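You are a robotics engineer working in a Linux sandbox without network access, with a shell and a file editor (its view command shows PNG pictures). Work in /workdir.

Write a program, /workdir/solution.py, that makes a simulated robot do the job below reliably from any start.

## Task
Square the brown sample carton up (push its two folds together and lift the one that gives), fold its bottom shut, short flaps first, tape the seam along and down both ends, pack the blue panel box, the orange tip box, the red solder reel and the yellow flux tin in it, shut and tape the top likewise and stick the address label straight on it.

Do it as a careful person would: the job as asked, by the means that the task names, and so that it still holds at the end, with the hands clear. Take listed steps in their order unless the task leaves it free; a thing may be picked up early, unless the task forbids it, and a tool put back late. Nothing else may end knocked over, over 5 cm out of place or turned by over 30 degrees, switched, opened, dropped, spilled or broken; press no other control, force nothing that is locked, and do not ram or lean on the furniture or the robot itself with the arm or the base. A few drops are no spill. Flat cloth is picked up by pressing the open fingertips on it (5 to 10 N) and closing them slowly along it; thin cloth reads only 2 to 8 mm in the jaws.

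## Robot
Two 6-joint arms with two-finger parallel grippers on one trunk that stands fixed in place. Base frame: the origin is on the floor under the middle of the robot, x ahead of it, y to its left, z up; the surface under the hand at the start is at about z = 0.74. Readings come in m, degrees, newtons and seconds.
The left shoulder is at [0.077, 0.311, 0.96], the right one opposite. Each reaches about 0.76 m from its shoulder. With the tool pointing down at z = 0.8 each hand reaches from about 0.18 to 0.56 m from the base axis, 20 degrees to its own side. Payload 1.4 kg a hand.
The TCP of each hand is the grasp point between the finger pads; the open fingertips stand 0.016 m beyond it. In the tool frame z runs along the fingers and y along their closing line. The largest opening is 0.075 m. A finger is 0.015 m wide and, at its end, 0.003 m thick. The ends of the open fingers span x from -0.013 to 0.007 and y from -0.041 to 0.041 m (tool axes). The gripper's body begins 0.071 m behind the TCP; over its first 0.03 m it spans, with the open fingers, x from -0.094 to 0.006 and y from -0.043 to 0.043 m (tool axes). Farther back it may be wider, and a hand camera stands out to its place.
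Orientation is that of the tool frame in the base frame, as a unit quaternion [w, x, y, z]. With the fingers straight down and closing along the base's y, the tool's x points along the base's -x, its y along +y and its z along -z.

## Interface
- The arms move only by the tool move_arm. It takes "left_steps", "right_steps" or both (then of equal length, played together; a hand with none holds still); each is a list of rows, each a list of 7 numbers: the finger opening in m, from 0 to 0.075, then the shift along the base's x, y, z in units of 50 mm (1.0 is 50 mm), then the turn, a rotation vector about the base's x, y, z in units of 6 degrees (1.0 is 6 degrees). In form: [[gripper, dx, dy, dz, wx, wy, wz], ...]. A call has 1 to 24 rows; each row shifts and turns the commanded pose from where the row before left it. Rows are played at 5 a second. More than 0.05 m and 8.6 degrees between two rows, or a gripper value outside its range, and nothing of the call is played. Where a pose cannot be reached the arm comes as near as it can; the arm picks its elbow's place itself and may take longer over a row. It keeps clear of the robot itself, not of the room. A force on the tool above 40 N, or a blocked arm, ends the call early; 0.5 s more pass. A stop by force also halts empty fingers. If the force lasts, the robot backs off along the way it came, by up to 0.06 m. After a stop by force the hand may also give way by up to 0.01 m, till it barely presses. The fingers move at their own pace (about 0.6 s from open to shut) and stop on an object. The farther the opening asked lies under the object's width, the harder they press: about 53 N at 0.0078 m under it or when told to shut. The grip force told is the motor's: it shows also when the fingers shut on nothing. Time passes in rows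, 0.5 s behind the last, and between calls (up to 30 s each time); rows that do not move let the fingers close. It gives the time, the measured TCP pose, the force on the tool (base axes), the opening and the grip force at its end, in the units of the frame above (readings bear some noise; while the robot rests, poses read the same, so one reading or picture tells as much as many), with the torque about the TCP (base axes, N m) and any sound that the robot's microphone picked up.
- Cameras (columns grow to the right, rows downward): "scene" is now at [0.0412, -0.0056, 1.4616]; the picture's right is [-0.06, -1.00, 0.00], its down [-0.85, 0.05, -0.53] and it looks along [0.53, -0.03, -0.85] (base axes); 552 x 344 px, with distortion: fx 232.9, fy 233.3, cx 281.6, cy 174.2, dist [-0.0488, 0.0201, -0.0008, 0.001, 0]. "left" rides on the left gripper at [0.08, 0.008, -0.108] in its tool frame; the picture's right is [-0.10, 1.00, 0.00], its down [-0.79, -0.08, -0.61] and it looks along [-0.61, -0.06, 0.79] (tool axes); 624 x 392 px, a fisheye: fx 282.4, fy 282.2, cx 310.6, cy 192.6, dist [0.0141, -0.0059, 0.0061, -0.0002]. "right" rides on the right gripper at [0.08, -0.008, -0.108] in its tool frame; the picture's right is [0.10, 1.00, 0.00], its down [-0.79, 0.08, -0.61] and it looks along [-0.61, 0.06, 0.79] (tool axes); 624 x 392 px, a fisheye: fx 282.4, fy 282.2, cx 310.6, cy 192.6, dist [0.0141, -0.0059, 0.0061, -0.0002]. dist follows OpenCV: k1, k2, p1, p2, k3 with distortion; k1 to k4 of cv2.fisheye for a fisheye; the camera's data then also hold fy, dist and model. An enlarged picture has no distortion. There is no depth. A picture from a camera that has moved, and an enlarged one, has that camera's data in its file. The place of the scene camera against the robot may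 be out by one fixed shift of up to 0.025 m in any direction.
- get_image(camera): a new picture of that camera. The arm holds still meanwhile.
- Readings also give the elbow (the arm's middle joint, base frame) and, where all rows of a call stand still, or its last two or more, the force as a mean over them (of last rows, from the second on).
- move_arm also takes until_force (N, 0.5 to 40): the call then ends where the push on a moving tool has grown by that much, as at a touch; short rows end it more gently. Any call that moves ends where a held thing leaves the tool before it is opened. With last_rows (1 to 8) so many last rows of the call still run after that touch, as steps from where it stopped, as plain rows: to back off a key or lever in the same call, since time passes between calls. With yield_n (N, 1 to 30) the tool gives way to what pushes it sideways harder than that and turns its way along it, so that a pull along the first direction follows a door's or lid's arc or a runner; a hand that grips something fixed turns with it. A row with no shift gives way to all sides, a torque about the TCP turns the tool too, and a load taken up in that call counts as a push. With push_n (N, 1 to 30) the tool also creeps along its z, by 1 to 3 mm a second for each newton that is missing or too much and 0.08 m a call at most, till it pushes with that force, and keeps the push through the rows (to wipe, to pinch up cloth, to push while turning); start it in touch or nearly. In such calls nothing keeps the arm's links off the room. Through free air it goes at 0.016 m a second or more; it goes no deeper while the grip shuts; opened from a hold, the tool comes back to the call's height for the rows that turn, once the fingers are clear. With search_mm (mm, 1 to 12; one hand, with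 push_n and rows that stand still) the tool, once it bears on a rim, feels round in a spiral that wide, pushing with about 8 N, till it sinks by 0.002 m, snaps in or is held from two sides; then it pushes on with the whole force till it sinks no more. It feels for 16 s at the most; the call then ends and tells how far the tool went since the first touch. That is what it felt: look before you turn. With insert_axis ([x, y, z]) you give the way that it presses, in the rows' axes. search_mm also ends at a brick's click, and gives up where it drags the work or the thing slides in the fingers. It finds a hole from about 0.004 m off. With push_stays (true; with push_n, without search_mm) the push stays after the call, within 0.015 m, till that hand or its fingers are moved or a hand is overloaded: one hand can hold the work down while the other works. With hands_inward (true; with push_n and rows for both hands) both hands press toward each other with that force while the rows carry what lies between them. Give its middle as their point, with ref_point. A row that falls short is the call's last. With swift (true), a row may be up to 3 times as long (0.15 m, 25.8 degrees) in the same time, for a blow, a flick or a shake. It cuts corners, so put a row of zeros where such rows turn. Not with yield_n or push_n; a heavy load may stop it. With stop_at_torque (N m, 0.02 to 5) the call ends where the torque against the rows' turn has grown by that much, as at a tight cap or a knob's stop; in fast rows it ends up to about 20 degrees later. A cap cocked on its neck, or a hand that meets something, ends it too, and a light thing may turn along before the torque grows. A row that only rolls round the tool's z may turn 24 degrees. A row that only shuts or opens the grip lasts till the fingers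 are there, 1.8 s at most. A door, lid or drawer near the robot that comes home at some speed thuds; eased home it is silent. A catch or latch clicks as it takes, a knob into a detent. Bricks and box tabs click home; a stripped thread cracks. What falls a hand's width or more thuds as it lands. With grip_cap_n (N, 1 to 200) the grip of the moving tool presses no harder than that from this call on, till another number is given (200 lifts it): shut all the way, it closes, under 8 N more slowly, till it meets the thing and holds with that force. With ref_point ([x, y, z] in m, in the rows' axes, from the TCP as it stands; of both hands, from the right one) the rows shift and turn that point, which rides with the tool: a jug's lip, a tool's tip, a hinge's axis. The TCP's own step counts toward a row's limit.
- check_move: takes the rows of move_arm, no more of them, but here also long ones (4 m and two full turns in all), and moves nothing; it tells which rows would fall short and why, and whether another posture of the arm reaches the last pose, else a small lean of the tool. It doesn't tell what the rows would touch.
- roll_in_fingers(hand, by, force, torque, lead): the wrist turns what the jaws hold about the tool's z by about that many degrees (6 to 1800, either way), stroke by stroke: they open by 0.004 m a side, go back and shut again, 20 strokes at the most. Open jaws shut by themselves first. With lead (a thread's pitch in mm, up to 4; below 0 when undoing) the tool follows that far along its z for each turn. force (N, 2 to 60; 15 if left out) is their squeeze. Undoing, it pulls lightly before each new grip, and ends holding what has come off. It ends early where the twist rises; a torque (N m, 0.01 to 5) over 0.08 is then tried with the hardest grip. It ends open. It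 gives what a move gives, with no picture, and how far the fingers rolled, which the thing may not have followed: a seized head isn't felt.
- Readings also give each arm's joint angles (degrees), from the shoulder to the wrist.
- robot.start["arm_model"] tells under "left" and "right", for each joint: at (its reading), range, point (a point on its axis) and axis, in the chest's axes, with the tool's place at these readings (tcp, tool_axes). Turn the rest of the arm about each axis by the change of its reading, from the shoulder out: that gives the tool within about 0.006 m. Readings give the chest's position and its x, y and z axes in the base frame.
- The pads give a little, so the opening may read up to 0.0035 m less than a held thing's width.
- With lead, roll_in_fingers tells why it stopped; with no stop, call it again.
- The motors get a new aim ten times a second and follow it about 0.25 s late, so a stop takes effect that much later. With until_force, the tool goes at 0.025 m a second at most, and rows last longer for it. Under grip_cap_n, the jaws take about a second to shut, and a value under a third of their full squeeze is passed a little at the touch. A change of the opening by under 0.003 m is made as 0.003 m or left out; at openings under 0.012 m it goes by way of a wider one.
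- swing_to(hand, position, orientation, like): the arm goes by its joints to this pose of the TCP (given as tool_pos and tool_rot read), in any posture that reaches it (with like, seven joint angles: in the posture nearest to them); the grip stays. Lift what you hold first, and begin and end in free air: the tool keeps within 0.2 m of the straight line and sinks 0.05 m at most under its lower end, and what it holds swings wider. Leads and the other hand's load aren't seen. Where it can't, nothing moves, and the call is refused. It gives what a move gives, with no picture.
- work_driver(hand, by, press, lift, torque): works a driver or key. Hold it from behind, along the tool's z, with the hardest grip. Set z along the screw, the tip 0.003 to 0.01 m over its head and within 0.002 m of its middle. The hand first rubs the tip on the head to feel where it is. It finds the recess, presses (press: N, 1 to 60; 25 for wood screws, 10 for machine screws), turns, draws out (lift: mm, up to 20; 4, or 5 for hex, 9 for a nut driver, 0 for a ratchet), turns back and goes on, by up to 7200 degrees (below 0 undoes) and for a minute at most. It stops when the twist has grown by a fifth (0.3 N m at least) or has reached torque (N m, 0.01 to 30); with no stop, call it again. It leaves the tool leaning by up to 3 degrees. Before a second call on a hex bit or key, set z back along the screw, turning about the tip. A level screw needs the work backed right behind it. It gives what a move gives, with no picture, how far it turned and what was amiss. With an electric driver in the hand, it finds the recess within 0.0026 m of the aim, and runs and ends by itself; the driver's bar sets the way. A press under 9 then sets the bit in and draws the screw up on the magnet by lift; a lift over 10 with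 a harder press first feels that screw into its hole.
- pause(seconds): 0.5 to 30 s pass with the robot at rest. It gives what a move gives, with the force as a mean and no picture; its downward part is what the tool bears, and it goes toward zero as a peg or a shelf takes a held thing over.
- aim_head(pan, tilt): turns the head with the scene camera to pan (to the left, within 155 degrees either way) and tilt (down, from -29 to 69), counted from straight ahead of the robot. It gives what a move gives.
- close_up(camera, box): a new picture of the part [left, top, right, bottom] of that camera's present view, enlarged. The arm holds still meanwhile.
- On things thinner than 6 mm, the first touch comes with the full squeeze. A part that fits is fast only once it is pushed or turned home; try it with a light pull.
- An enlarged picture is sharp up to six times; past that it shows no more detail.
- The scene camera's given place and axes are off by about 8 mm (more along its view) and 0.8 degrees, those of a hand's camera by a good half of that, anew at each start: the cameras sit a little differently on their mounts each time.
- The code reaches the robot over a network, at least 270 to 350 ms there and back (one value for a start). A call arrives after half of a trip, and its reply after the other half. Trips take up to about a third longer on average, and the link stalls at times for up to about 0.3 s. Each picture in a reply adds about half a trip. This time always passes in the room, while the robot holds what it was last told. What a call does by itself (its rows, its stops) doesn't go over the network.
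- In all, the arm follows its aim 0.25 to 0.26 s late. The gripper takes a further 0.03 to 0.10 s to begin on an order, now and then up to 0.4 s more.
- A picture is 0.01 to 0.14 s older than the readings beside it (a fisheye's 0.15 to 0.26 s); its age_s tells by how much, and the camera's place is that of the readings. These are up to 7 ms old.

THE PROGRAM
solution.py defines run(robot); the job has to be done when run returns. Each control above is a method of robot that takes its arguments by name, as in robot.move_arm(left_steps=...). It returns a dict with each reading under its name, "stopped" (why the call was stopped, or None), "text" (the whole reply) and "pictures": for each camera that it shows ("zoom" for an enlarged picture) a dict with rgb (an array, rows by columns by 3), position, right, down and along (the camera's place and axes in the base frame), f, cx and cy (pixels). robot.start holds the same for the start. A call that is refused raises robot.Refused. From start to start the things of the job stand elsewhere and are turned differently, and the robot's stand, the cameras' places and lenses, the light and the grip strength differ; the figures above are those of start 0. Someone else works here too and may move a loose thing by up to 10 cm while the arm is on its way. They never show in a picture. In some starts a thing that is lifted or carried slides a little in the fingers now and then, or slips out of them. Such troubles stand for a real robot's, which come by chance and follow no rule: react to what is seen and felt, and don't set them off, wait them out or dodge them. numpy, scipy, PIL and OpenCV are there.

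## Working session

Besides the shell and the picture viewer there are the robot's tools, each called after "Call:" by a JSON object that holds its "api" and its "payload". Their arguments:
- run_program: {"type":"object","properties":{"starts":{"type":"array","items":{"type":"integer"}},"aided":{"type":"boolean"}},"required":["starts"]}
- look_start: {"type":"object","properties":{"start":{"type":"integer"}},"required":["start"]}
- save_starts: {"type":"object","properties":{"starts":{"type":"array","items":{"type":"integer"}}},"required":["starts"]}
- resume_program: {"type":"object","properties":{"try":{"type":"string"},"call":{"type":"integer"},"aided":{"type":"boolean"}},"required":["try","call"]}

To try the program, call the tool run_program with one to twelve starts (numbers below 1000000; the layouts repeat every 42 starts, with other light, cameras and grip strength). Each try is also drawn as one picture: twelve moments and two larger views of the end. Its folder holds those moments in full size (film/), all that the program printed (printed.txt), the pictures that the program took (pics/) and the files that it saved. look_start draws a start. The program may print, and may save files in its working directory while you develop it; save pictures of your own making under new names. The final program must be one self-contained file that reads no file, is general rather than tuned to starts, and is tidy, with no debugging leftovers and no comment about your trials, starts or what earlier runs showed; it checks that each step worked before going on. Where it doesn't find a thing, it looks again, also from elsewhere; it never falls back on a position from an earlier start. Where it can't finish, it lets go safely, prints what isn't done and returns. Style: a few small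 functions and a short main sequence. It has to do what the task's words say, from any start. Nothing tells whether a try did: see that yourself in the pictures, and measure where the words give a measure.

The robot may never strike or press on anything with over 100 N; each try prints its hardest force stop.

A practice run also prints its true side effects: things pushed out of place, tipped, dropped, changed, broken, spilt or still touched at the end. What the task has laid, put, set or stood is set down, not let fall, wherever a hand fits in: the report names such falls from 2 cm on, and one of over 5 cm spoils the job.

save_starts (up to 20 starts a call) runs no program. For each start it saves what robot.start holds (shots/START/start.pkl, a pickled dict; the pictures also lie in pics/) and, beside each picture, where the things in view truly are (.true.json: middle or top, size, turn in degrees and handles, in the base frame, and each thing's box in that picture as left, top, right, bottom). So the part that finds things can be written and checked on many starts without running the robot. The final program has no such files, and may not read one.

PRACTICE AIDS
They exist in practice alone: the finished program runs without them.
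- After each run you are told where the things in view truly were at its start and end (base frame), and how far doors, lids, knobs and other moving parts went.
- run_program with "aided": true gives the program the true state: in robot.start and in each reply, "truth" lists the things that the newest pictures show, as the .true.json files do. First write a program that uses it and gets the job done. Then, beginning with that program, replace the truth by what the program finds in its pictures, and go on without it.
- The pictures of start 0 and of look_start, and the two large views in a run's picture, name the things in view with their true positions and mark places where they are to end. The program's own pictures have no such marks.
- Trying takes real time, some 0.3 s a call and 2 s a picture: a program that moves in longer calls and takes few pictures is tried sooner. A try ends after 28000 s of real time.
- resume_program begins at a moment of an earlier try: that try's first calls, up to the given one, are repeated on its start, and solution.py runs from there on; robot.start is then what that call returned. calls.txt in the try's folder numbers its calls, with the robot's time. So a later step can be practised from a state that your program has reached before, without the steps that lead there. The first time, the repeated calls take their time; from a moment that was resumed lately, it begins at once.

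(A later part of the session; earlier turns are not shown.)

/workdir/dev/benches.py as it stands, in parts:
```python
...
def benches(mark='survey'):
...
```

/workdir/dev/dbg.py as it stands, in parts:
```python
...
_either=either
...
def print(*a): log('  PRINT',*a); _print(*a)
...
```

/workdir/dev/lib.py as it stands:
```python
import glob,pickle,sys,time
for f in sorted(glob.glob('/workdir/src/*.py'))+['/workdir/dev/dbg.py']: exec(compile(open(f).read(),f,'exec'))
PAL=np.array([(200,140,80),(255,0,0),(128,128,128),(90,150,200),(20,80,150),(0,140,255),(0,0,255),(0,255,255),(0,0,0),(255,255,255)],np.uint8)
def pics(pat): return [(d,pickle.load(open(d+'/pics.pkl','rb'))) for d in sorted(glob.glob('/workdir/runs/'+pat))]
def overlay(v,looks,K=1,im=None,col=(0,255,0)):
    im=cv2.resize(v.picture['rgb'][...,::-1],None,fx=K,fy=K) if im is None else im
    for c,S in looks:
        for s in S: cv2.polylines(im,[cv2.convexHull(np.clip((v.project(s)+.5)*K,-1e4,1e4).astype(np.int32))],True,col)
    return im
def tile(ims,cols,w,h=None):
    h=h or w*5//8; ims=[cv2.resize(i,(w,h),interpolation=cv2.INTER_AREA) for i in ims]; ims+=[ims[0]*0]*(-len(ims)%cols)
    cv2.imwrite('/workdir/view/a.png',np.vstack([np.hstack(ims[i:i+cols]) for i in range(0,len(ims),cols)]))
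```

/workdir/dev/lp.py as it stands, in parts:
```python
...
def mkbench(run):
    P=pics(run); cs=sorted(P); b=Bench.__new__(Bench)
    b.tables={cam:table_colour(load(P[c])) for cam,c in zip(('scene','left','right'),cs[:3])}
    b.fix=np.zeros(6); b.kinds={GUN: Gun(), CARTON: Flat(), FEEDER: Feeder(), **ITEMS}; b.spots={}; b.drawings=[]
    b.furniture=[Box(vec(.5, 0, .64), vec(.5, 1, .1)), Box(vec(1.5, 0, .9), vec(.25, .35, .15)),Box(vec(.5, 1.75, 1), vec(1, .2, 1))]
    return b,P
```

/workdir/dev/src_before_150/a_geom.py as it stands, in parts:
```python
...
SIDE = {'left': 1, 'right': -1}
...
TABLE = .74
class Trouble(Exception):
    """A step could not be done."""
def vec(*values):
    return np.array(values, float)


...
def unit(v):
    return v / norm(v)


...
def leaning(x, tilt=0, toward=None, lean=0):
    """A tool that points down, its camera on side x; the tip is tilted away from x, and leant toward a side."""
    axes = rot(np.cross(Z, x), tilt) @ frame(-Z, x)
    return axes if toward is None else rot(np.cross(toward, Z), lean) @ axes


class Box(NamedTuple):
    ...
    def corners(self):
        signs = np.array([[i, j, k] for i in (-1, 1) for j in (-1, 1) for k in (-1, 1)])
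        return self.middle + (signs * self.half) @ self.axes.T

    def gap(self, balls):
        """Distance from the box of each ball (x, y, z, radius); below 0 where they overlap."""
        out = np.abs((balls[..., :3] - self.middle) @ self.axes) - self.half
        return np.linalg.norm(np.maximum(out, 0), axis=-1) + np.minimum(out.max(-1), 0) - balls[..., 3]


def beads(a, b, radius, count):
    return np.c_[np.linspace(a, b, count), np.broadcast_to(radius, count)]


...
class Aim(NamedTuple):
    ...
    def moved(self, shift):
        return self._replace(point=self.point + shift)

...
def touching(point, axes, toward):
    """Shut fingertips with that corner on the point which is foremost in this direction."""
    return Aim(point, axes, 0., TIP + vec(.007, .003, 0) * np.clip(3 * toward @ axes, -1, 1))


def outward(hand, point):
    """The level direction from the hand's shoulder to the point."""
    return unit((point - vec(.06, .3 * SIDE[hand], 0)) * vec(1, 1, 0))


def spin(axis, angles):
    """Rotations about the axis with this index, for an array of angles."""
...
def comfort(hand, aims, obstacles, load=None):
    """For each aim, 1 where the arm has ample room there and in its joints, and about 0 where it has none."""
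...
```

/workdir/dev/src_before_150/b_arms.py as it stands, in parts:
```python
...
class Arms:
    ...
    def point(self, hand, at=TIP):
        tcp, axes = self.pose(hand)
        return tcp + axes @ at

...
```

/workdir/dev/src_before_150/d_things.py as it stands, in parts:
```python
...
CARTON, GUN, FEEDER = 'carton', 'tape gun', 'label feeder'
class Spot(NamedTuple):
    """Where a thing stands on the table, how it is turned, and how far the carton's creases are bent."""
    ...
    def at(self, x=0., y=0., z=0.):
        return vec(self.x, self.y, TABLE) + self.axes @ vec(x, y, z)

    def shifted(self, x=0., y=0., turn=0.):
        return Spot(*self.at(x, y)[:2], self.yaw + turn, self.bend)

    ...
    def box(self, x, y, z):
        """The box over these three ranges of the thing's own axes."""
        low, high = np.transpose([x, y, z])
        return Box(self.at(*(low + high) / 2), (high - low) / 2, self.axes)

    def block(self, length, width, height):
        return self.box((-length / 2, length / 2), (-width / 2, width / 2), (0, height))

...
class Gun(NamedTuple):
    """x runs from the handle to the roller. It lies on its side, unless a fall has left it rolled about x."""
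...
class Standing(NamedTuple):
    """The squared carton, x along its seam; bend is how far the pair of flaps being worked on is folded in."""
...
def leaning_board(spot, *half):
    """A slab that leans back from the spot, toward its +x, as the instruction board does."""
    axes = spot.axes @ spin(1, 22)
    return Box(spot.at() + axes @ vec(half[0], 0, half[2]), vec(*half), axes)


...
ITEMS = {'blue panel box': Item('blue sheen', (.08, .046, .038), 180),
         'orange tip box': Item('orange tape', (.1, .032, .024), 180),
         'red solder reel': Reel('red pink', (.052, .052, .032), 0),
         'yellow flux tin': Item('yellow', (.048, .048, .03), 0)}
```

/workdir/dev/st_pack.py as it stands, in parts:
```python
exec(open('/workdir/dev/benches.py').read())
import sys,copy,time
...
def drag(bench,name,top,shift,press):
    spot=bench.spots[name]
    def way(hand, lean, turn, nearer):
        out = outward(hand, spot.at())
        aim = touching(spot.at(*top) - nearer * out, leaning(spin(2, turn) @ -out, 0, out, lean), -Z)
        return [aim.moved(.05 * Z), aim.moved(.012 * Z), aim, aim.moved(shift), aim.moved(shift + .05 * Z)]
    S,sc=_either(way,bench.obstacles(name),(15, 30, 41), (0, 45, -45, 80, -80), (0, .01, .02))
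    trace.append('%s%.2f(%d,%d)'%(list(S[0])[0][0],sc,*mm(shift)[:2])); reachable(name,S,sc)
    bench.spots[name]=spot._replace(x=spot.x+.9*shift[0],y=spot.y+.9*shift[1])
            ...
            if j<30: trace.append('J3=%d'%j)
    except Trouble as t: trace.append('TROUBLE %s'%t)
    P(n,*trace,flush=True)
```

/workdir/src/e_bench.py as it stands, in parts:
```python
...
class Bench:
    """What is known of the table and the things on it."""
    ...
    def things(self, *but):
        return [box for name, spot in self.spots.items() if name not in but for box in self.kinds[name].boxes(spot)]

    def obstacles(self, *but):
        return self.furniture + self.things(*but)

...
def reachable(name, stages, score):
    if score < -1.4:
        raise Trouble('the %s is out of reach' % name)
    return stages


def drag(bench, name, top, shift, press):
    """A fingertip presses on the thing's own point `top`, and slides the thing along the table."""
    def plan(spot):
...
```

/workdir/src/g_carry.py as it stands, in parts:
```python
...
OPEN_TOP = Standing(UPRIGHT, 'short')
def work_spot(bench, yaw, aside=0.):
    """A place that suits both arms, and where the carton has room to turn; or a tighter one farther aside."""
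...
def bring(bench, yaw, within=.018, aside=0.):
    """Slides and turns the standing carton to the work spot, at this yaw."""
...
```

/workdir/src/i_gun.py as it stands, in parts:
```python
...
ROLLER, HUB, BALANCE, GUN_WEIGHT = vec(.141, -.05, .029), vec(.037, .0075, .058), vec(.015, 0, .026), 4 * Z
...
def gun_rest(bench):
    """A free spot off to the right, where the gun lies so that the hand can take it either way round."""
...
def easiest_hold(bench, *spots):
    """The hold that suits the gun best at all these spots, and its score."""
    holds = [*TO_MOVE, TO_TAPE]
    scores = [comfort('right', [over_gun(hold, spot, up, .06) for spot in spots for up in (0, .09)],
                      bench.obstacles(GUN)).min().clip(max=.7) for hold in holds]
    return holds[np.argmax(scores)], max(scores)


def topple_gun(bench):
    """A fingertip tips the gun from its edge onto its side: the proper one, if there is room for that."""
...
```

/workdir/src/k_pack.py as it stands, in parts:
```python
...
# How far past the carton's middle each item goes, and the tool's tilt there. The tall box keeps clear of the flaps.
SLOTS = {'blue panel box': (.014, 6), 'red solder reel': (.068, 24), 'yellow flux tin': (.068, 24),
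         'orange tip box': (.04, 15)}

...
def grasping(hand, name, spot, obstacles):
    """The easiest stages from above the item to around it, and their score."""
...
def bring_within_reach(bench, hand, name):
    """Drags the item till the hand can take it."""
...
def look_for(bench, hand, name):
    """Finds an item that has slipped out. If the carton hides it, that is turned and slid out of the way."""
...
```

```bash
cd /workdir; cat dev/sleeve_set.py | head -40; grep -h "fallen gun" runs/1[2-4]*/log.txt | cut -c1-150; ls runs/1[2-4]*/gun*.png
cat > /tmp/h.py <<'E'
exec(open('/workdir/dev/lp.py').read())
import time
def mm(v): return np.round(np.asarray(v)*1000).astype(int)
b,P=mkbench('149_start163')
b.near,b.far,b.left,b.right=.22,.95,.6,-.6
b.furniture[1]=leaning_board(Spot(.666,.052,0).shifted(-.012), .08, .222, .16)
b.kinds[CARTON]=Standing(.1,'long'); b.spots={CARTON:Spot(.396,-.023,-42,52),GUN:Spot(.58,-.19,180.8)}; b.kinds[GUN]=Gun(-90)
_e=either
def either(*a,**k):
    r=_e(*a,**k); print('  either',list(r[0][0]),'%.2f'%r[1],[mm(list(s.values())[0].point) for s in r[0]]); return r
def appr(n,plan): plan(b.spots[n]); raise KeyError
b.approach=appr
try: topple_gun(b)
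except KeyError: pass
b.kinds[GUN]=Gun(180); s=Spot(.575,-.27,180)
for i in range(4):
    b.spots[GUN]=s; print(s,easiest_hold(b,s)[1]); sh=.08 * unit(vec(.4, -.33, TABLE) - s.at())
    try: drag(b,GUN,HUB*(1,-1,1),sh,12)
    except KeyError: pass
    s=s._replace(x=s.x+sh[0],y=s.y+sh[1])
E
python3 /tmp/h.py
```

```text
exec(open('/workdir/dev/lib.py').read())
import re,glob,json
from PIL import Image
def load(f):
    p=json.load(open(f[:-4]+'.json')); p={k:np.array(v) if isinstance(v,list) else v for k,v in p.items()}; p['rgb']=np.array(Image.open(f).convert('RGB')); return p
def zooms(R):
    calls=[l.split() for l in open(R+'/calls.txt') if l[0].isdigit()]
    return dict(zip([int(c[0]) for c in calls if c[-1]=='close_up'],sorted(glob.glob(R+'/pics/*zoom.png'),key=lambda f:int(f.split('/')[-1].split('_')[0]))))
def bench_of(R,m): return unmark(pickle.load(open(R+'/state.pkl','rb'))[m][1])
def sleeves(pat):
  for R in sorted(sum((glob.glob('/workdir/runs/'+p) for p in pat),[])):
    L=open(R+'/log.txt').read()
    if '== survey' not in L or '== square' not in L: continue
    Zs=zooms(R); b=bench_of(R,'square')
    for l in L.split('== square')[1].split('== short')[0].split('\n'):
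        m=re.match(r'#(\d+) t=\d+ find carton \((.*?)\) m\S+ err (\S+) tilt 90 (.*)',l)
        if not m or re.search(r'bf=-?(\d\d|[4-9])',m[4]) or ' lw=' not in ' '+m[4]: continue
        s=Spot(*map(float,m[2].split(','))); e=list(map(float,m[3].split(','))); lw=float(re.search(r'lw=(\d+)',m[4])[1])+.5
        yield R,b,Zs[int(m[1])],s,Spot(s.x-e[0]/1000,s.y-e[1]/1000,s.yaw-e[2],lw)
    _ffg(b); t=D.fresh.get('red tape gun',{}); log('   PRINT fallen gun',b.kinds[GUN],b.spots[GUN],t.get('centre'),t.get('yaw'),t.get('tilt'))
   PRINT fallen gun Gun(roll=180) (0.314,-0.527,47,0) None None None
   PRINT fallen gun Gun(roll=0) (0.305,-0.527,41,0) None None None
   PRINT fallen gun Gun(roll=0) (0.496,-0.377,48,0) None None None
   PRINT fallen gun Gun(roll=0) (0.366,-0.310,365,0) [0.366, -0.32, 0.769] 5.0 0
   PRINT fallen gun Gun(roll=0) (0.352,-0.547,76,0) [0.354, -0.556, 0.769] 75.0 0
   PRINT fallen gun Gun(roll=0) (0.527,-0.328,148,0) [0.528, -0.33, 0.769] 147.0 0
   PRINT fallen gun Gun(roll=0) (0.292,-0.538,48,0) [0.297, -0.544, 0.769] 48.0 0
   PRINT fallen gun Gun(roll=0) (0.248,-0.496,17,0) [0.25, -0.51, 0.769] 16.0 0
   PRINT fallen gun Gun(roll=0) (0.675,-0.387,152,0) None None None
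runs/124_start0/gun132.png
runs/124_start0/gun71.png
runs/124_start0/gun93.png
runs/132_start12/gun473.png
runs/132_start12/gun50.png
runs/132_start7/gun919.png
runs/140_start42/gun956.png
runs/147_start34/gun364.png
runs/147_start38/gun429.png
  either ['right'] 0.97 [array([ 542, -137,  895]), array([ 542, -137,  835]), array([ 543, -217,  835]), array([ 543, -217,  895])]
Spot(x=0.575, y=-0.27, yaw=180, bend=0.0) -4.07259327355899
  either ['right'] 1.00 [array([ 538, -262,  848]), array([ 538, -262,  810]), array([ 538, -262,  798]), array([ 462, -288,  798]), array([ 462, -288,  798]), array([ 462, -288,  848])]
Spot(x=np.float64(0.4993243243243243), y=np.float64(-0.295945945945946), yaw=180, bend=0.0) -2.614920943333964
  either ['right'] 1.00 [array([ 462, -288,  848]), array([ 462, -288,  810]), array([ 462, -288,  798]), array([ 387, -314,  798]), array([ 387, -314,  798]), array([ 387, -314,  848])]
Spot(x=np.float64(0.4236486486486486), y=np.float64(-0.32189189189189193), yaw=180, bend=0.0) 0.30776454585750507
  either ['right'] 0.97 [array([ 387, -314,  848]), array([ 387, -314,  810]), array([ 387, -314,  798]), array([ 311, -340,  798]), array([ 311, -340,  798]), array([ 311, -340,  848])]
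Spot(x=np.float64(0.3479729729729729), y=np.float64(-0.3478378378378379), yaw=180, bend=0.0) 0.7
  either ['right'] 0.97 [array([ 311, -340,  848]), array([ 311, -340,  810]), array([ 311, -340,  798]), array([ 387, -314,  798]), array([ 387, -314,  798]), array([ 387, -314,  848])]
```

```bash
cd /workdir; cat dev/lib.py | head; cat > /tmp/k.py <<'E'
exec(open('/workdir/dev/benches.py').read())
import sys,copy,time
log=lambda *a:None
trace=[]
def drag(bench,name,top,shift,press):
    spot=bench.spots[name]
    def way(hand, lean, turn, nearer):
        out = outward(hand, spot.at())
        aim = touching(spot.at(*top) - nearer * out, leaning(spin(2, turn) @ -out, 0, out, lean), -Z)
        return [aim.moved(.05 * Z), aim.moved(.012 * Z), aim, aim.moved(shift), aim.moved(shift + .05 * Z)]
    S,sc=_either(way,bench.obstacles(name),(15, 30, 41), (0, 45, -45, 80, -80), (0, .01, .02))
    trace.append('%s%.2f(%d,%d)'%(list(S[0])[0][0],sc,*mm(shift)[:2])); reachable(name,S,sc)
    bench.spots[name]=spot._replace(x=spot.x+.9*shift[0],y=spot.y+.9*shift[1]); W.true=bench.spots[name]
def pick(b,hand,name):
    b.find(name); bring_within_reach(b,hand,name); spot=b.spots.pop(name)
    S,sc=grasping(hand,name,spot,b.obstacles(name)); trace.append('g%.2f'%sc); return spot,[s[hand] for s in S]
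def set_down(b,hand,aims):
    trace.append('put%.2f(%.2f,%.2f)'%(comfort(hand,aims,b.obstacles()).min(),*aims[-1].point[:2])); W.true=None
def carry(b,plan): trace.append('c%.2f'%plan(b.spots[CARTON])[1])
class W: pass
def find(b,n):
    if n==W.name and W.true:
        pts=W.true.block(*ITEMS[n].size).corners()[:, :]; pts=np.vstack([pts,W.true.at(z=.02)])
        vis=np.mean([min(box.gap(beads(p,b.whole.origin,.002,150)).min() for box in b.things(n))>0 for p in pts])
        trace.append('v%.1f@(%.2f,%.2f,%d)'%(vis,*b.spots[CARTON][:3]))
        if vis<.5: raise Trouble('hidden')
        b.spots[n]=W.true
    return b.spots[n]
Bench.park=lambda b,*a:None; Bench.find=find
cases=[(23,'orange tip box','right',(.549,-.012,-100)),(23,'yellow flux tin','right',(.5,-.14,0)),(23,'red solder reel','left',(.52,.05,0)),(0,'blue panel box','left',(.5,.1,30)),(0,'orange tip box','right',(.45,-.18,10)),(3,'yellow flux tin','right',(.52,-.06,0))]
B={}
for n,b in benches():
    B.setdefault(n%42,b)
for L,name,hand,t in cases[int(sys.argv[1])::2]:
    b=copy.deepcopy(B[L]); trace.clear(); b.spots[GUN]=gun_rest(b)
    for k in ITEMS:
        if k!=name: del b.spots[k]
    b.spots[name]=Spot(.6,.45*SIDE[hand],0)
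    b.kinds[CARTON]=OPEN_TOP; b.spots[CARTON]=work_spot(b,-90)._replace(bend=-43); W.name=name; W.true=Spot(*t)
    try:
        look_for(b,hand,name); bring(b,-90,.06); trace.append('C(%.2f,%.2f,%d)'%b.spots[CARTON][:3]); pick(b,hand,name)
    except Trouble as e: trace.append('TROUBLE %s'%e)
    P(L,name,t,*trace,flush=True)
E
time (python3 /tmp/k.py 0 & python3 /tmp/k.py 1; wait)
```

```text
import glob,pickle,sys,time
for f in sorted(glob.glob('/workdir/src/*.py'))+['/workdir/dev/dbg.py']: exec(compile(open(f).read(),f,'exec'))
PAL=np.array([(200,140,80),(255,0,0),(128,128,128),(90,150,200),(20,80,150),(0,140,255),(0,0,255),(0,255,255),(0,0,0),(255,255,255)],np.uint8)
def pics(pat): return [(d,pickle.load(open(d+'/pics.pkl','rb'))) for d in sorted(glob.glob('/workdir/runs/'+pat))]
def overlay(v,looks,K=1,im=None,col=(0,255,0)):
    im=cv2.resize(v.picture['rgb'][...,::-1],None,fx=K,fy=K) if im is None else im
    for c,S in looks:
        for s in S: cv2.polylines(im,[cv2.convexHull(np.clip((v.project(s)+.5)*K,-1e4,1e4).astype(np.int32))],True,col)
    return im
def tile(ims,cols,w,h=None):
23 yellow flux tin (0.5, -0.14, 0) v0.1@(0.39,-0.02,-90) c-0.17 c0.78 v0.6@(0.39,-0.02,0) v0.6@(0.39,-0.02,0) g0.76 put0.94(0.54,-0.30) c0.89 c0.57 C(0.39,-0.02,-90) g1.00
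23 orange tip box (0.549, -0.012, -100) v0.0@(0.39,-0.02,-90) c-0.17 c0.78 v0.0@(0.39,-0.02,0) c0.79 v0.0@(0.39,0.03,0) c0.61 v0.6@(0.39,-0.12,0) v0.6@(0.39,-0.12,0) l0.88(-20,35) l0.94(-40,0) l0.97(-35,20) l0.97(-35,-20) l0.97(-55,95) g0.34 put1.00(0.38,-0.30) c0.94 c0.57 C(0.39,-0.02,-90) g1.00
0 blue panel box (0.5, 0.1, 30) v0.0@(0.39,-0.02,-90) c0.64 c1.00 v0.8@(0.39,-0.02,0) v0.8@(0.39,-0.02,0) l0.72(-20,35) g0.85 put1.00(0.54,0.22) c0.94 c0.97 C(0.39,-0.02,-90) g0.73
23 red solder reel (0.52, 0.05, 0) v0.0@(0.39,-0.02,-90) c-0.17 c0.78 v0.4@(0.39,-0.02,0) c0.91 v1.0@(0.39,-0.12,0) v1.0@(0.39,-0.12,0) g1.00 put0.99(0.58,0.34) c0.94 c0.57 C(0.39,-0.02,-90) g0.99
0 orange tip box (0.45, -0.18, 10) v0.0@(0.39,-0.02,-90) c0.64 c1.00 v1.0@(0.39,-0.02,0) v1.0@(0.39,-0.02,0) g0.97 put1.00(0.46,-0.26) c0.94 c0.97 C(0.39,-0.02,-90) g0.97
3 yellow flux tin (0.52, -0.06, 0) v0.0@(0.39,-0.02,-90) c0.88 c0.97 v0.0@(0.39,-0.02,0) c0.91 v1.0@(0.39,0.11,0) v1.0@(0.39,0.11,0) g1.00 put1.00(0.50,-0.18) c0.85 c0.97 C(0.38,0.01,-90) g0.88
real	0m29.279s
user	0m55.349s
sys	0m0.801s
```

```bash
cd /workdir && ls -la solution.py && python3 -c "import ast;ast.parse(open('solution.py').read());print('ok')" && cat src/*.py | cmp - solution.py && wc -l solution.py
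```

```text
-rw-r--r-- 1 agent agent 114293 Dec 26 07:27 solution.py
ok
2407 solution.py
```

Call:
{"api": "run_program", "payload": {"starts": [169,170,171,172,173,174,175,176,177,178,179,180]}}

```text
start 169: the program ran to its end; ended at 2162 s after 1154 calls; force stops 0; side effects: none; picture: runs/150_start169/film.png
truly, at the start (base frame, m): blue panel box middle [0.692, 0.183, 0.759], turned -10.0 degrees; brown sample carton inside top [0.463, 0.144, 0.818], turned -92.0 degrees; orange tip box middle [0.599, -0.431, 0.752], turned -138.0 degrees; red solder reel middle [0.619, 0.311, 0.756], turned 157.0 degrees; yellow flux tin middle [0.443, -0.392, 0.755], turned 170.0 degrees; address label middle [0.448, 0.335, 0.815], turned -90.0 degrees; brown sample carton back bottom flap middle [0.414, -0.005, 0.751], turned to 0.0 degrees (shut 90.0, open 0.0); brown sample carton back wall middle [0.501, -0.007, 0.751], turned to 178.0 degrees (shut 90.0, open 0.0); brown sample carton front bottom flap middle [0.419, 0.145, 0.742], turned to 0.0 degrees (shut 90.0, open 0.0); brown sample carton left bottom flap middle [0.424, 0.18, 0.748], turned to 0.0 degrees (shut 90.0, open 0.0); label feeder middle [0.481, 0.335, 0.777], turned -90.0 degrees; brown sample carton back top flap middle [0.587, -0.01, 0.751], turned to 0.0 degrees (shut 90.0, open 0.0); red tape gun middle [0.519, -0.256, 0.769], turned 10.0 degrees; brown sample carton left wall middle [0.506, 0.178, 0.748], turned to 2.0 degrees (shut 90.0, open 0.0); brown sample carton front top flap middle [0.592, 0.14, 0.742], turned to 0.0 degrees (shut 90.0, open 0.0); brown sample carton left top flap middle [0.589, 0.175, 0.748], turned to 0.0 degrees (shut 90.0, open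 0.0)
truly, at the end (base frame, m): brown sample carton middle [0.475, 0.031, 0.79], turned -45.0 degrees; blue panel box middle [0.402, -0.05, 0.764], turned 137.0 degrees; brown sample carton inside top [0.421, -0.024, 0.748], turned -45.0 degrees; orange tip box middle [0.473, -0.04, 0.759], turned 140.0 degrees; red solder reel middle [0.399, 0.034, 0.763], turned -94.0 degrees; yellow flux tin middle [0.453, -0.097, 0.762], turned 138.0 degrees; address label middle [0.404, -0.049, 0.841], turned -133.0 degrees; label feeder middle [0.481, 0.335, 0.777], turned -90.0 degrees; brown sample carton back wall middle [0.368, -0.079, 0.79], turned to 90.4 degrees (shut 90.0, open 0.0); red tape gun middle [0.515, -0.254, 0.769], turned 14.0 degrees; brown sample carton back top flap middle [0.395, -0.052, 0.839], turned to 89.3 degrees (shut 90.0, open 0.0); brown sample carton left wall middle [0.342, 0.054, 0.79], turned to 89.6 degrees (shut 90.0, open 0.0); brown sample carton left top flap middle [0.369, 0.028, 0.834], turned to 89.7 degrees (shut 90.0, open 0.0); brown sample carton right top flap middle [0.474, -0.076, 0.834], turned to 89.7 degrees (shut 90.0, open 0.0); brown sample carton right wall middle [0.501, -0.103, 0.79], turned to 89.6 degrees (shut 90.0, open 0.0)
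truly, parts that move: brown sample carton back bottom flap turns from 90 (shut) to 0 (open) degrees: 0 at the start, -4 to 90.4 on the way, 90 at the end; brown sample carton back wall turns from 90 (shut) to 0 (open) degrees: 178 at the start, 45 to 178 on the way, 90.4 at the end; brown sample carton front bottom flap turns from 90 (shut) to 0 (open) degrees: 0 at the start, -2.5 to 90.4 on the way, 90 at the end; brown sample carton left bottom flap turns from 90 (shut) to 0 (open) degrees: 0 at the start, 0 to 140.2 on the way, 89.7 at the end; brown sample carton back top flap turns from 90 (shut) to 0 (open) degrees: 0 at the start, -4.7 to 90.3 on the way, 89.3 at the end; brown sample carton left wall turns from 90 (shut) to 0 (open) degrees: 2 at the start, 2 to 135 on the way, 89.6 at the end; brown sample carton front top flap turns from 90 (shut) to 0 (open) degrees: 0 at the start, -0.8 to 90.3 on the way, 90 at the end; brown sample carton left top flap turns from 90 (shut) to 0 (open) degrees: 0 at the start, -20.5 to 135.2 on the way, 89.7 at the end
Done: calibrate the camera.
Done: find all things.
Done: make room.
Done: square the carton up.
Done: stand it bottom up.
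Done: fold the short bottom flaps.
Done: fold the long bottom flaps.
Done: tape the bottom.
Done: turn the carton over.
Done: pack it.
Done: fold the short top flaps.
Done: fold the long top flaps.
Done: tape the top.
Done: stick the label on.
Done: put the tape gun back.
Done: push the label feeder back.
The carton is packed, taped and labelled.

start 170: the program ran to its end; ended at 67 s after 43 calls; force stops 0; side effects: none; picture: runs/150_start170/film.png
truly, at the start (base frame, m): blue panel box middle [0.688, 0.23, 0.759], turned 129.0 degrees; brown sample carton inside top [0.448, 0.078, 0.818], turned -108.0 degrees; orange tip box middle [0.605, -0.501, 0.752], turned 126.0 degrees; red solder reel middle [0.488, 0.403, 0.756], turned -18.0 degrees; yellow flux tin middle [0.416, -0.482, 0.755], turned -78.0 degrees; address label middle [0.444, 0.286, 0.815], turned -96.0 degrees; brown sample carton left bottom flap middle [0.42, 0.124, 0.748], turned to 0.0 degrees (shut 90.0, open 0.0); label feeder middle [0.477, 0.282, 0.777], turned -96.0 degrees; brown sample carton front bottom flap middle [0.406, 0.091, 0.742], turned to 0.0 degrees (shut 90.0, open 0.0); brown sample carton left wall middle [0.499, 0.099, 0.748], turned to 2.0 degrees (shut 90.0, open 0.0); red tape gun middle [0.469, -0.306, 0.769], turned 10.0 degrees; brown sample carton back bottom flap middle [0.36, -0.051, 0.751], turned to 0.0 degrees (shut 90.0, open 0.0); brown sample carton left top flap middle [0.577, 0.074, 0.748], turned to 0.0 degrees (shut 90.0, open 0.0); brown sample carton front top flap middle [0.57, 0.039, 0.742], turned to 0.0 degrees (shut 90.0, open 0.0); brown sample carton right bottom flap middle [0.354, -0.086, 0.744], turned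 to -0.0 degrees (shut 90.0, open 0.0); brown sample carton back wall middle [0.443, -0.078, 0.751], turned to 178.0 degrees (shut 90.0, open 0.0)
truly, at the end (base frame, m): brown sample carton middle [0.488, 0.065, 0.742], turned -108.0 degrees; blue panel box middle [0.688, 0.23, 0.759], turned 129.0 degrees; brown sample carton inside top [0.448, 0.078, 0.818], turned -108.0 degrees; orange tip box middle [0.605, -0.501, 0.752], turned 126.0 degrees; red solder reel middle [0.488, 0.403, 0.756], turned -18.0 degrees; yellow flux tin middle [0.416, -0.482, 0.755], turned -78.0 degrees; address label middle [0.444, 0.286, 0.815], turned -96.0 degrees; label feeder middle [0.477, 0.282, 0.777], turned -96.0 degrees; red tape gun middle [0.469, -0.306, 0.769], turned 10.0 degrees; brown sample carton left bottom flap middle [0.42, 0.124, 0.748], turned to 0.0 degrees (shut 90.0, open 0.0); brown sample carton right bottom flap middle [0.354, -0.086, 0.744], turned to -0.0 degrees (shut 90.0, open 0.0); brown sample carton front bottom flap middle [0.406, 0.091, 0.742], turned to 0.0 degrees (shut 90.0, open 0.0); brown sample carton right wall middle [0.432, -0.111, 0.744], turned to 2.0 degrees (shut 90.0, open 0.0); brown sample carton back bottom flap middle [0.36, -0.051, 0.751], turned to 0.0 degrees (shut 90.0, open 0.0)
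truly, parts that move: brown sample carton left bottom flap turns from 90 (shut) to 0 (open) degrees: 0 at the start, 0 to 0 on the way, 0 at the end; brown sample carton front bottom flap turns from 90 (shut) to 0 (open) degrees: 0 at the start, 0 to 0 on the way, 0 at the end; brown sample carton left wall turns from 90 (shut) to 0 (open) degrees: 2 at the start, 2 to 2 on the way, 2 at the end; brown sample carton back bottom flap turns from 90 (shut) to 0 (open) degrees: 0 at the start, 0 to 0 on the way, 0 at the end; brown sample carton left top flap turns from 90 (shut) to 0 (open) degrees: 0 at the start, 0 to 0 on the way, 0 at the end; brown sample carton front top flap turns from 90 (shut) to 0 (open) degrees: 0 at the start, 0 to 0 on the way, 0 at the end; brown sample carton right bottom flap turns from 90 (shut) to 0 (open) degrees: -0 at the start, -0 to -0 on the way, -0 at the end; brown sample carton back wall turns from 90 (shut) to 0 (open) degrees: 178 at the start, 178 to 178 on the way, 178 at the end
Done: calibrate the camera.
Stopped because the label feeder is nowhere to be seen. Not done: find all things, make room, square the carton up, stand it bottom up, fold the short bottom flaps, fold the long bottom flaps, tape the bottom, turn the carton over, pack it, fold the short top flaps, fold the long top flaps, tape the top, stick the label on, put the tape gun back, push the label feeder back.

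start 171: the program ran to its end; ended at 2232 s after 1130 calls; force stops 0; side effects: none; picture: runs/150_start171/film.png
truly, at the start (base frame, m): blue panel box middle [0.69, 0.201, 0.759], turned 168.0 degrees; brown sample carton inside top [0.418, 0.1, 0.818], turned -90.0 degrees; orange tip box middle [0.687, -0.369, 0.752], turned -111.0 degrees; red solder reel middle [0.642, 0.086, 0.756], turned 136.0 degrees; yellow flux tin middle [0.596, -0.426, 0.755], turned 62.0 degrees; address label middle [0.398, 0.335, 0.815], turned -90.0 degrees; label feeder middle [0.431, 0.335, 0.777], turned -90.0 degrees; brown sample carton left bottom flap middle [0.378, 0.135, 0.748], turned to 0.0 degrees (shut 90.0, open 0.0); brown sample carton left wall middle [0.46, 0.135, 0.748], turned to 2.0 degrees (shut 90.0, open 0.0); brown sample carton back bottom flap middle [0.374, -0.05, 0.751], turned to 0.0 degrees (shut 90.0, open 0.0); brown sample carton front bottom flap middle [0.374, 0.1, 0.742], turned to 0.0 degrees (shut 90.0, open 0.0); brown sample carton left top flap middle [0.542, 0.135, 0.748], turned to 0.0 degrees (shut 90.0, open 0.0); brown sample carton back wall middle [0.46, -0.05, 0.751], turned to 178.0 degrees (shut 90.0, open 0.0); brown sample carton front top flap middle [0.546, 0.1, 0.742], turned to 0.0 degrees (shut 90.0, open 0.0); brown sample carton back top flap middle [0.546, -0.05, 0.751], turned to 0.0 degrees (shut 90.0, open 0.0); red tape gun middle [0.469, -0.256, 0.769], turned 10.0 degrees
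truly, at the end (base frame, m): brown sample carton middle [0.442, 0.034, 0.79], turned -42.0 degrees; blue panel box middle [0.369, -0.052, 0.764], turned -42.0 degrees; brown sample carton inside top [0.391, -0.023, 0.748], turned -42.0 degrees; orange tip box middle [0.444, -0.031, 0.759], turned 138.0 degrees; red solder reel middle [0.366, 0.039, 0.763], turned -48.0 degrees; yellow flux tin middle [0.422, -0.094, 0.762], turned 31.0 degrees; address label middle [0.382, -0.056, 0.84], turned -132.0 degrees; label feeder middle [0.431, 0.335, 0.777], turned -90.0 degrees; red tape gun middle [0.465, -0.252, 0.769], turned 11.0 degrees; brown sample carton back wall middle [0.339, -0.08, 0.79], turned to 90.1 degrees (shut 90.0, open 0.0); brown sample carton back top flap middle [0.365, -0.052, 0.838], turned to 89.8 degrees (shut 90.0, open 0.0); brown sample carton left wall middle [0.308, 0.052, 0.79], turned to 89.9 degrees (shut 90.0, open 0.0); brown sample carton left top flap middle [0.336, 0.026, 0.834], turned to 89.7 degrees (shut 90.0, open 0.0); brown sample carton right top flap middle [0.445, -0.073, 0.834], turned to 89.7 degrees (shut 90.0, open 0.0); brown sample carton right wall middle [0.473, -0.099, 0.79], turned to 89.9 degrees (shut 90.0, open 0.0)
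truly, parts that move: brown sample carton left bottom flap turns from 90 (shut) to 0 (open) degrees: 0 at the start, 0 to 146.4 on the way, 89.7 at the end; brown sample carton left wall turns from 90 (shut) to 0 (open) degrees: 2 at the start, 2 to 135 on the way, 89.9 at the end; brown sample carton back bottom flap turns from 90 (shut) to 0 (open) degrees: 0 at the start, -4.5 to 90.3 on the way, 90 at the end; brown sample carton front bottom flap turns from 90 (shut) to 0 (open) degrees: 0 at the start, 0 to 90.3 on the way, 90 at the end; brown sample carton left top flap turns from 90 (shut) to 0 (open) degrees: 0 at the start, -74.9 to 132.9 on the way, 89.7 at the end; brown sample carton back wall turns from 90 (shut) to 0 (open) degrees: 178 at the start, 45 to 178 on the way, 90.1 at the end; brown sample carton front top flap turns from 90 (shut) to 0 (open) degrees: 0 at the start, -2.1 to 90.3 on the way, 89.9 at the end; brown sample carton back top flap turns from 90 (shut) to 0 (open) degrees: 0 at the start, -1.1 to 90.3 on the way, 89.8 at the end
Done: calibrate the camera.
Done: find all things.
Done: make room.
Done: square the carton up.
Done: stand it bottom up.
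Done: fold the short bottom flaps.
Done: fold the long bottom flaps.
Done: tape the bottom.
Done: turn the carton over.
Done: pack it.
Done: fold the short top flaps.
Done: fold the long top flaps.
Done: tape the top.
Done: stick the label on.
Done: put the tape gun back.
Done: push the label feeder back.
The carton is packed, taped and labelled.

start 172: the program ran to its end; ended at 1986 s after 1043 calls; force stops 0; side effects: none; picture: runs/150_start172/film.png
truly, at the start (base frame, m): blue panel box middle [0.633, 0.26, 0.759], turned -102.0 degrees; brown sample carton inside top [0.468, 0.05, 0.818], turned -90.0 degrees; orange tip box middle [0.666, -0.494, 0.752], turned 159.0 degrees; red solder reel middle [0.644, 0.4, 0.756], turned 17.0 degrees; yellow flux tin middle [0.73, -0.236, 0.755], turned 110.0 degrees; address label middle [0.448, 0.285, 0.815], turned -90.0 degrees; brown sample carton back bottom flap middle [0.424, -0.1, 0.751], turned to 0.0 degrees (shut 90.0, open 0.0); label feeder middle [0.481, 0.285, 0.777], turned -90.0 degrees; brown sample carton back wall middle [0.51, -0.1, 0.751], turned to 178.0 degrees (shut 90.0, open 0.0); brown sample carton front bottom flap middle [0.424, 0.05, 0.742], turned to 0.0 degrees (shut 90.0, open 0.0); brown sample carton left bottom flap middle [0.428, 0.085, 0.748], turned to 0.0 degrees (shut 90.0, open 0.0); brown sample carton left wall middle [0.51, 0.085, 0.748], turned to 2.0 degrees (shut 90.0, open 0.0); brown sample carton back top flap middle [0.596, -0.1, 0.751], turned to 0.0 degrees (shut 90.0, open 0.0); red tape gun middle [0.519, -0.306, 0.769], turned 10.0 degrees; brown sample carton left top flap middle [0.592, 0.085, 0.748], turned to 0.0 degrees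 (shut 90.0, open 0.0); brown sample carton front top flap middle [0.596, 0.05, 0.742], turned to 0.0 degrees (shut 90.0, open 0.0)
truly, at the end (base frame, m): brown sample carton middle [0.479, 0.033, 0.79], turned -44.0 degrees; blue panel box middle [0.402, -0.04, 0.764], turned 135.0 degrees; brown sample carton inside top [0.426, -0.022, 0.748], turned -44.0 degrees; orange tip box middle [0.479, -0.027, 0.759], turned 134.0 degrees; red solder reel middle [0.394, 0.046, 0.763], turned 163.0 degrees; yellow flux tin middle [0.454, -0.082, 0.762], turned 55.0 degrees; address label middle [0.401, -0.045, 0.84], turned -133.0 degrees; label feeder middle [0.481, 0.285, 0.777], turned -90.0 degrees; red tape gun middle [0.517, -0.305, 0.769], turned 12.0 degrees; brown sample carton back wall middle [0.372, -0.078, 0.79], turned to 90.1 degrees (shut 90.0, open 0.0); brown sample carton back top flap middle [0.399, -0.05, 0.838], turned to 90.0 degrees (shut 90.0, open 0.0); brown sample carton left wall middle [0.346, 0.056, 0.79], turned to 89.9 degrees (shut 90.0, open 0.0); brown sample carton right top flap middle [0.478, -0.074, 0.834], turned to 89.7 degrees (shut 90.0, open 0.0); brown sample carton left top flap middle [0.373, 0.029, 0.834], turned to 89.7 degrees (shut 90.0, open 0.0); brown sample carton right wall middle [0.506, -0.101, 0.79], turned to 89.9 degrees (shut 90.0, open 0.0)
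truly, parts that move: brown sample carton back bottom flap turns from 90 (shut) to 0 (open) degrees: 0 at the start, -4 to 90.3 on the way, 90 at the end; brown sample carton back wall turns from 90 (shut) to 0 (open) degrees: 178 at the start, 45 to 178 on the way, 90.1 at the end; brown sample carton front bottom flap turns from 90 (shut) to 0 (open) degrees: 0 at the start, 0 to 90.3 on the way, 90 at the end; brown sample carton left bottom flap turns from 90 (shut) to 0 (open) degrees: 0 at the start, 0 to 146.8 on the way, 89.7 at the end; brown sample carton left wall turns from 90 (shut) to 0 (open) degrees: 2 at the start, 2 to 135 on the way, 89.9 at the end; brown sample carton back top flap turns from 90 (shut) to 0 (open) degrees: 0 at the start, -1.4 to 90.3 on the way, 90 at the end; brown sample carton left top flap turns from 90 (shut) to 0 (open) degrees: 0 at the start, -76.3 to 135.2 on the way, 89.7 at the end; brown sample carton front top flap turns from 90 (shut) to 0 (open) degrees: 0 at the start, -0.7 to 90.3 on the way, 90 at the end
Done: calibrate the camera.
Done: find all things.
Done: make room.
Done: square the carton up.
Done: stand it bottom up.
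Done: fold the short bottom flaps.
Done: fold the long bottom flaps.
Done: tape the bottom.
Done: turn the carton over.
Done: pack it.
Done: fold the short top flaps.
Done: fold the long top flaps.
Done: tape the top.
Done: stick the label on.
Done: put the tape gun back.
Done: push the label feeder back.
The carton is packed, taped and labelled.

start 173: the program ran to its end; ended at 2041 s after 1098 calls; force stops 0; side effects: none; picture: runs/150_start173/film.png
truly, at the start (base frame, m): brown sample carton middle [0.47, 0.089, 0.742], turned -92.0 degrees; blue panel box middle [0.661, 0.412, 0.759], turned 131.0 degrees; brown sample carton inside top [0.428, 0.09, 0.818], turned -92.0 degrees; orange tip box middle [0.611, -0.453, 0.752], turned 57.0 degrees; red solder reel middle [0.686, 0.068, 0.756], turned -16.0 degrees; yellow flux tin middle [0.412, -0.435, 0.755], turned 71.0 degrees; address label middle [0.481, 0.309, 0.815], turned -92.0 degrees; red tape gun middle [0.469, -0.256, 0.769], turned 10.0 degrees; label feeder middle [0.514, 0.308, 0.777], turned -92.0 degrees; brown sample carton left bottom flap middle [0.389, 0.127, 0.748], turned to 0.0 degrees (shut 90.0, open 0.0)
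truly, at the end (base frame, m): brown sample carton middle [0.436, 0.039, 0.79], turned -38.0 degrees; blue panel box middle [0.372, -0.049, 0.764], turned -36.0 degrees; brown sample carton inside top [0.388, -0.021, 0.748], turned -38.0 degrees; orange tip box middle [0.422, -0.017, 0.758], turned -36.0 degrees; red solder reel middle [0.364, 0.034, 0.763], turned 165.0 degrees; yellow flux tin middle [0.428, -0.091, 0.762], turned 66.0 degrees; address label middle [0.378, -0.054, 0.84], turned -129.0 degrees; red tape gun middle [0.463, -0.256, 0.769], turned 13.0 degrees; label feeder middle [0.513, 0.308, 0.777], turned -92.0 degrees; brown sample carton back wall middle [0.341, -0.082, 0.79], turned to 90.5 degrees (shut 90.0, open 0.0); brown sample carton back top flap middle [0.365, -0.052, 0.838], turned to 89.6 degrees (shut 90.0, open 0.0); brown sample carton right top flap middle [0.446, -0.067, 0.834], turned to 89.7 degrees (shut 90.0, open 0.0); brown sample carton left wall middle [0.301, 0.048, 0.79], turned to 89.5 degrees (shut 90.0, open 0.0); brown sample carton left top flap middle [0.331, 0.025, 0.834], turned to 89.7 degrees (shut 90.0, open 0.0); brown sample carton right wall middle [0.476, -0.091, 0.79], turned to 89.5 degrees (shut 90.0, open 0.0); brown sample carton back bottom flap middle [0.365, -0.052, 0.742], turned to 90.0 degrees (shut 90.0, open 0.0)
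truly, parts that move: brown sample carton left bottom flap turns from 90 (shut) to 0 (open) degrees: 0 at the start, 0 to 145.3 on the way, 89.7 at the end; brown sample carton front bottom flap turns from 90 (shut) to 0 (open) degrees: 0 at the start, 0 to 90.3 on the way, 90 at the end; brown sample carton left wall turns from 90 (shut) to 0 (open) degrees: 2 at the start, 2 to 135 on the way, 89.5 at the end; brown sample carton right bottom flap turns from 90 (shut) to 0 (open) degrees: -0 at the start, -0 to 165.2 on the way, 89.7 at the end; brown sample carton back bottom flap turns from 90 (shut) to 0 (open) degrees: 0 at the start, -5.2 to 90.5 on the way, 90 at the end; brown sample carton right wall turns from 90 (shut) to 0 (open) degrees: 2 at the start, 2 to 135 on the way, 89.5 at the end; brown sample carton back wall turns from 90 (shut) to 0 (open) degrees: 178 at the start, 45 to 178 on the way, 90.5 at the end; brown sample carton back top flap turns from 90 (shut) to 0 (open) degrees: 0 at the start, -3.2 to 90.3 on the way, 89.6 at the end
Done: calibrate the camera.
Done: find all things.
Done: make room.
Done: square the carton up.
Done: stand it bottom up.
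Done: fold the short bottom flaps.
Done: fold the long bottom flaps.
Done: tape the bottom.
Done: turn the carton over.
Done: pack it.
Done: fold the short top flaps.
Done: fold the long top flaps.
Done: tape the top.
Done: stick the label on.
Done: put the tape gun back.
Done: push the label feeder back.
The carton is packed, taped and labelled.

start 174: the program ran to its end; ended at 1904 s after 994 calls; force stops 0; side effects: none; picture: runs/150_start174/film.png
truly, at the start (base frame, m): blue panel box middle [0.586, 0.222, 0.759], turned -166.0 degrees; brown sample carton inside top [0.259, 0.016, 0.82], turned -111.0 degrees; orange tip box middle [0.651, -0.388, 0.752], turned -147.0 degrees; red solder reel middle [0.541, -0.024, 0.756], turned -112.0 degrees; yellow flux tin middle [0.345, -0.474, 0.755], turned -161.0 degrees; address label middle [0.299, 0.355, 0.815], turned -122.0 degrees; brown sample carton left bottom flap middle [0.234, 0.064, 0.75], turned to 0.0 degrees (shut 90.0, open 0.0); brown sample carton left wall middle [0.311, 0.035, 0.751], turned to 2.0 degrees (shut 90.0, open 0.0); brown sample carton front bottom flap middle [0.218, 0.033, 0.743], turned to 0.0 degrees (shut 90.0, open 0.0); brown sample carton left top flap middle [0.388, 0.005, 0.752], turned to 0.0 degrees (shut 90.0, open 0.0); brown sample carton front top flap middle [0.379, -0.029, 0.745], turned to 0.0 degrees (shut 90.0, open 0.0); brown sample carton back bottom flap middle [0.164, -0.107, 0.75], turned to 0.0 degrees (shut 90.0, open 0.0); brown sample carton back wall middle [0.245, -0.138, 0.751], turned to 178.0 degrees (shut 90.0, open 0.0); brown sample carton right bottom flap middle [0.155, -0.141, 0.743], turned to -0.0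 degrees (shut 90.0, open 0.0); brown sample carton back top flap middle [0.326, -0.169, 0.751], turned to 0.1 degrees (shut 90.0, open 0.0); brown sample carton right wall middle [0.232, -0.171, 0.744], turned to 2.0 degrees (shut 90.0, open 0.0)
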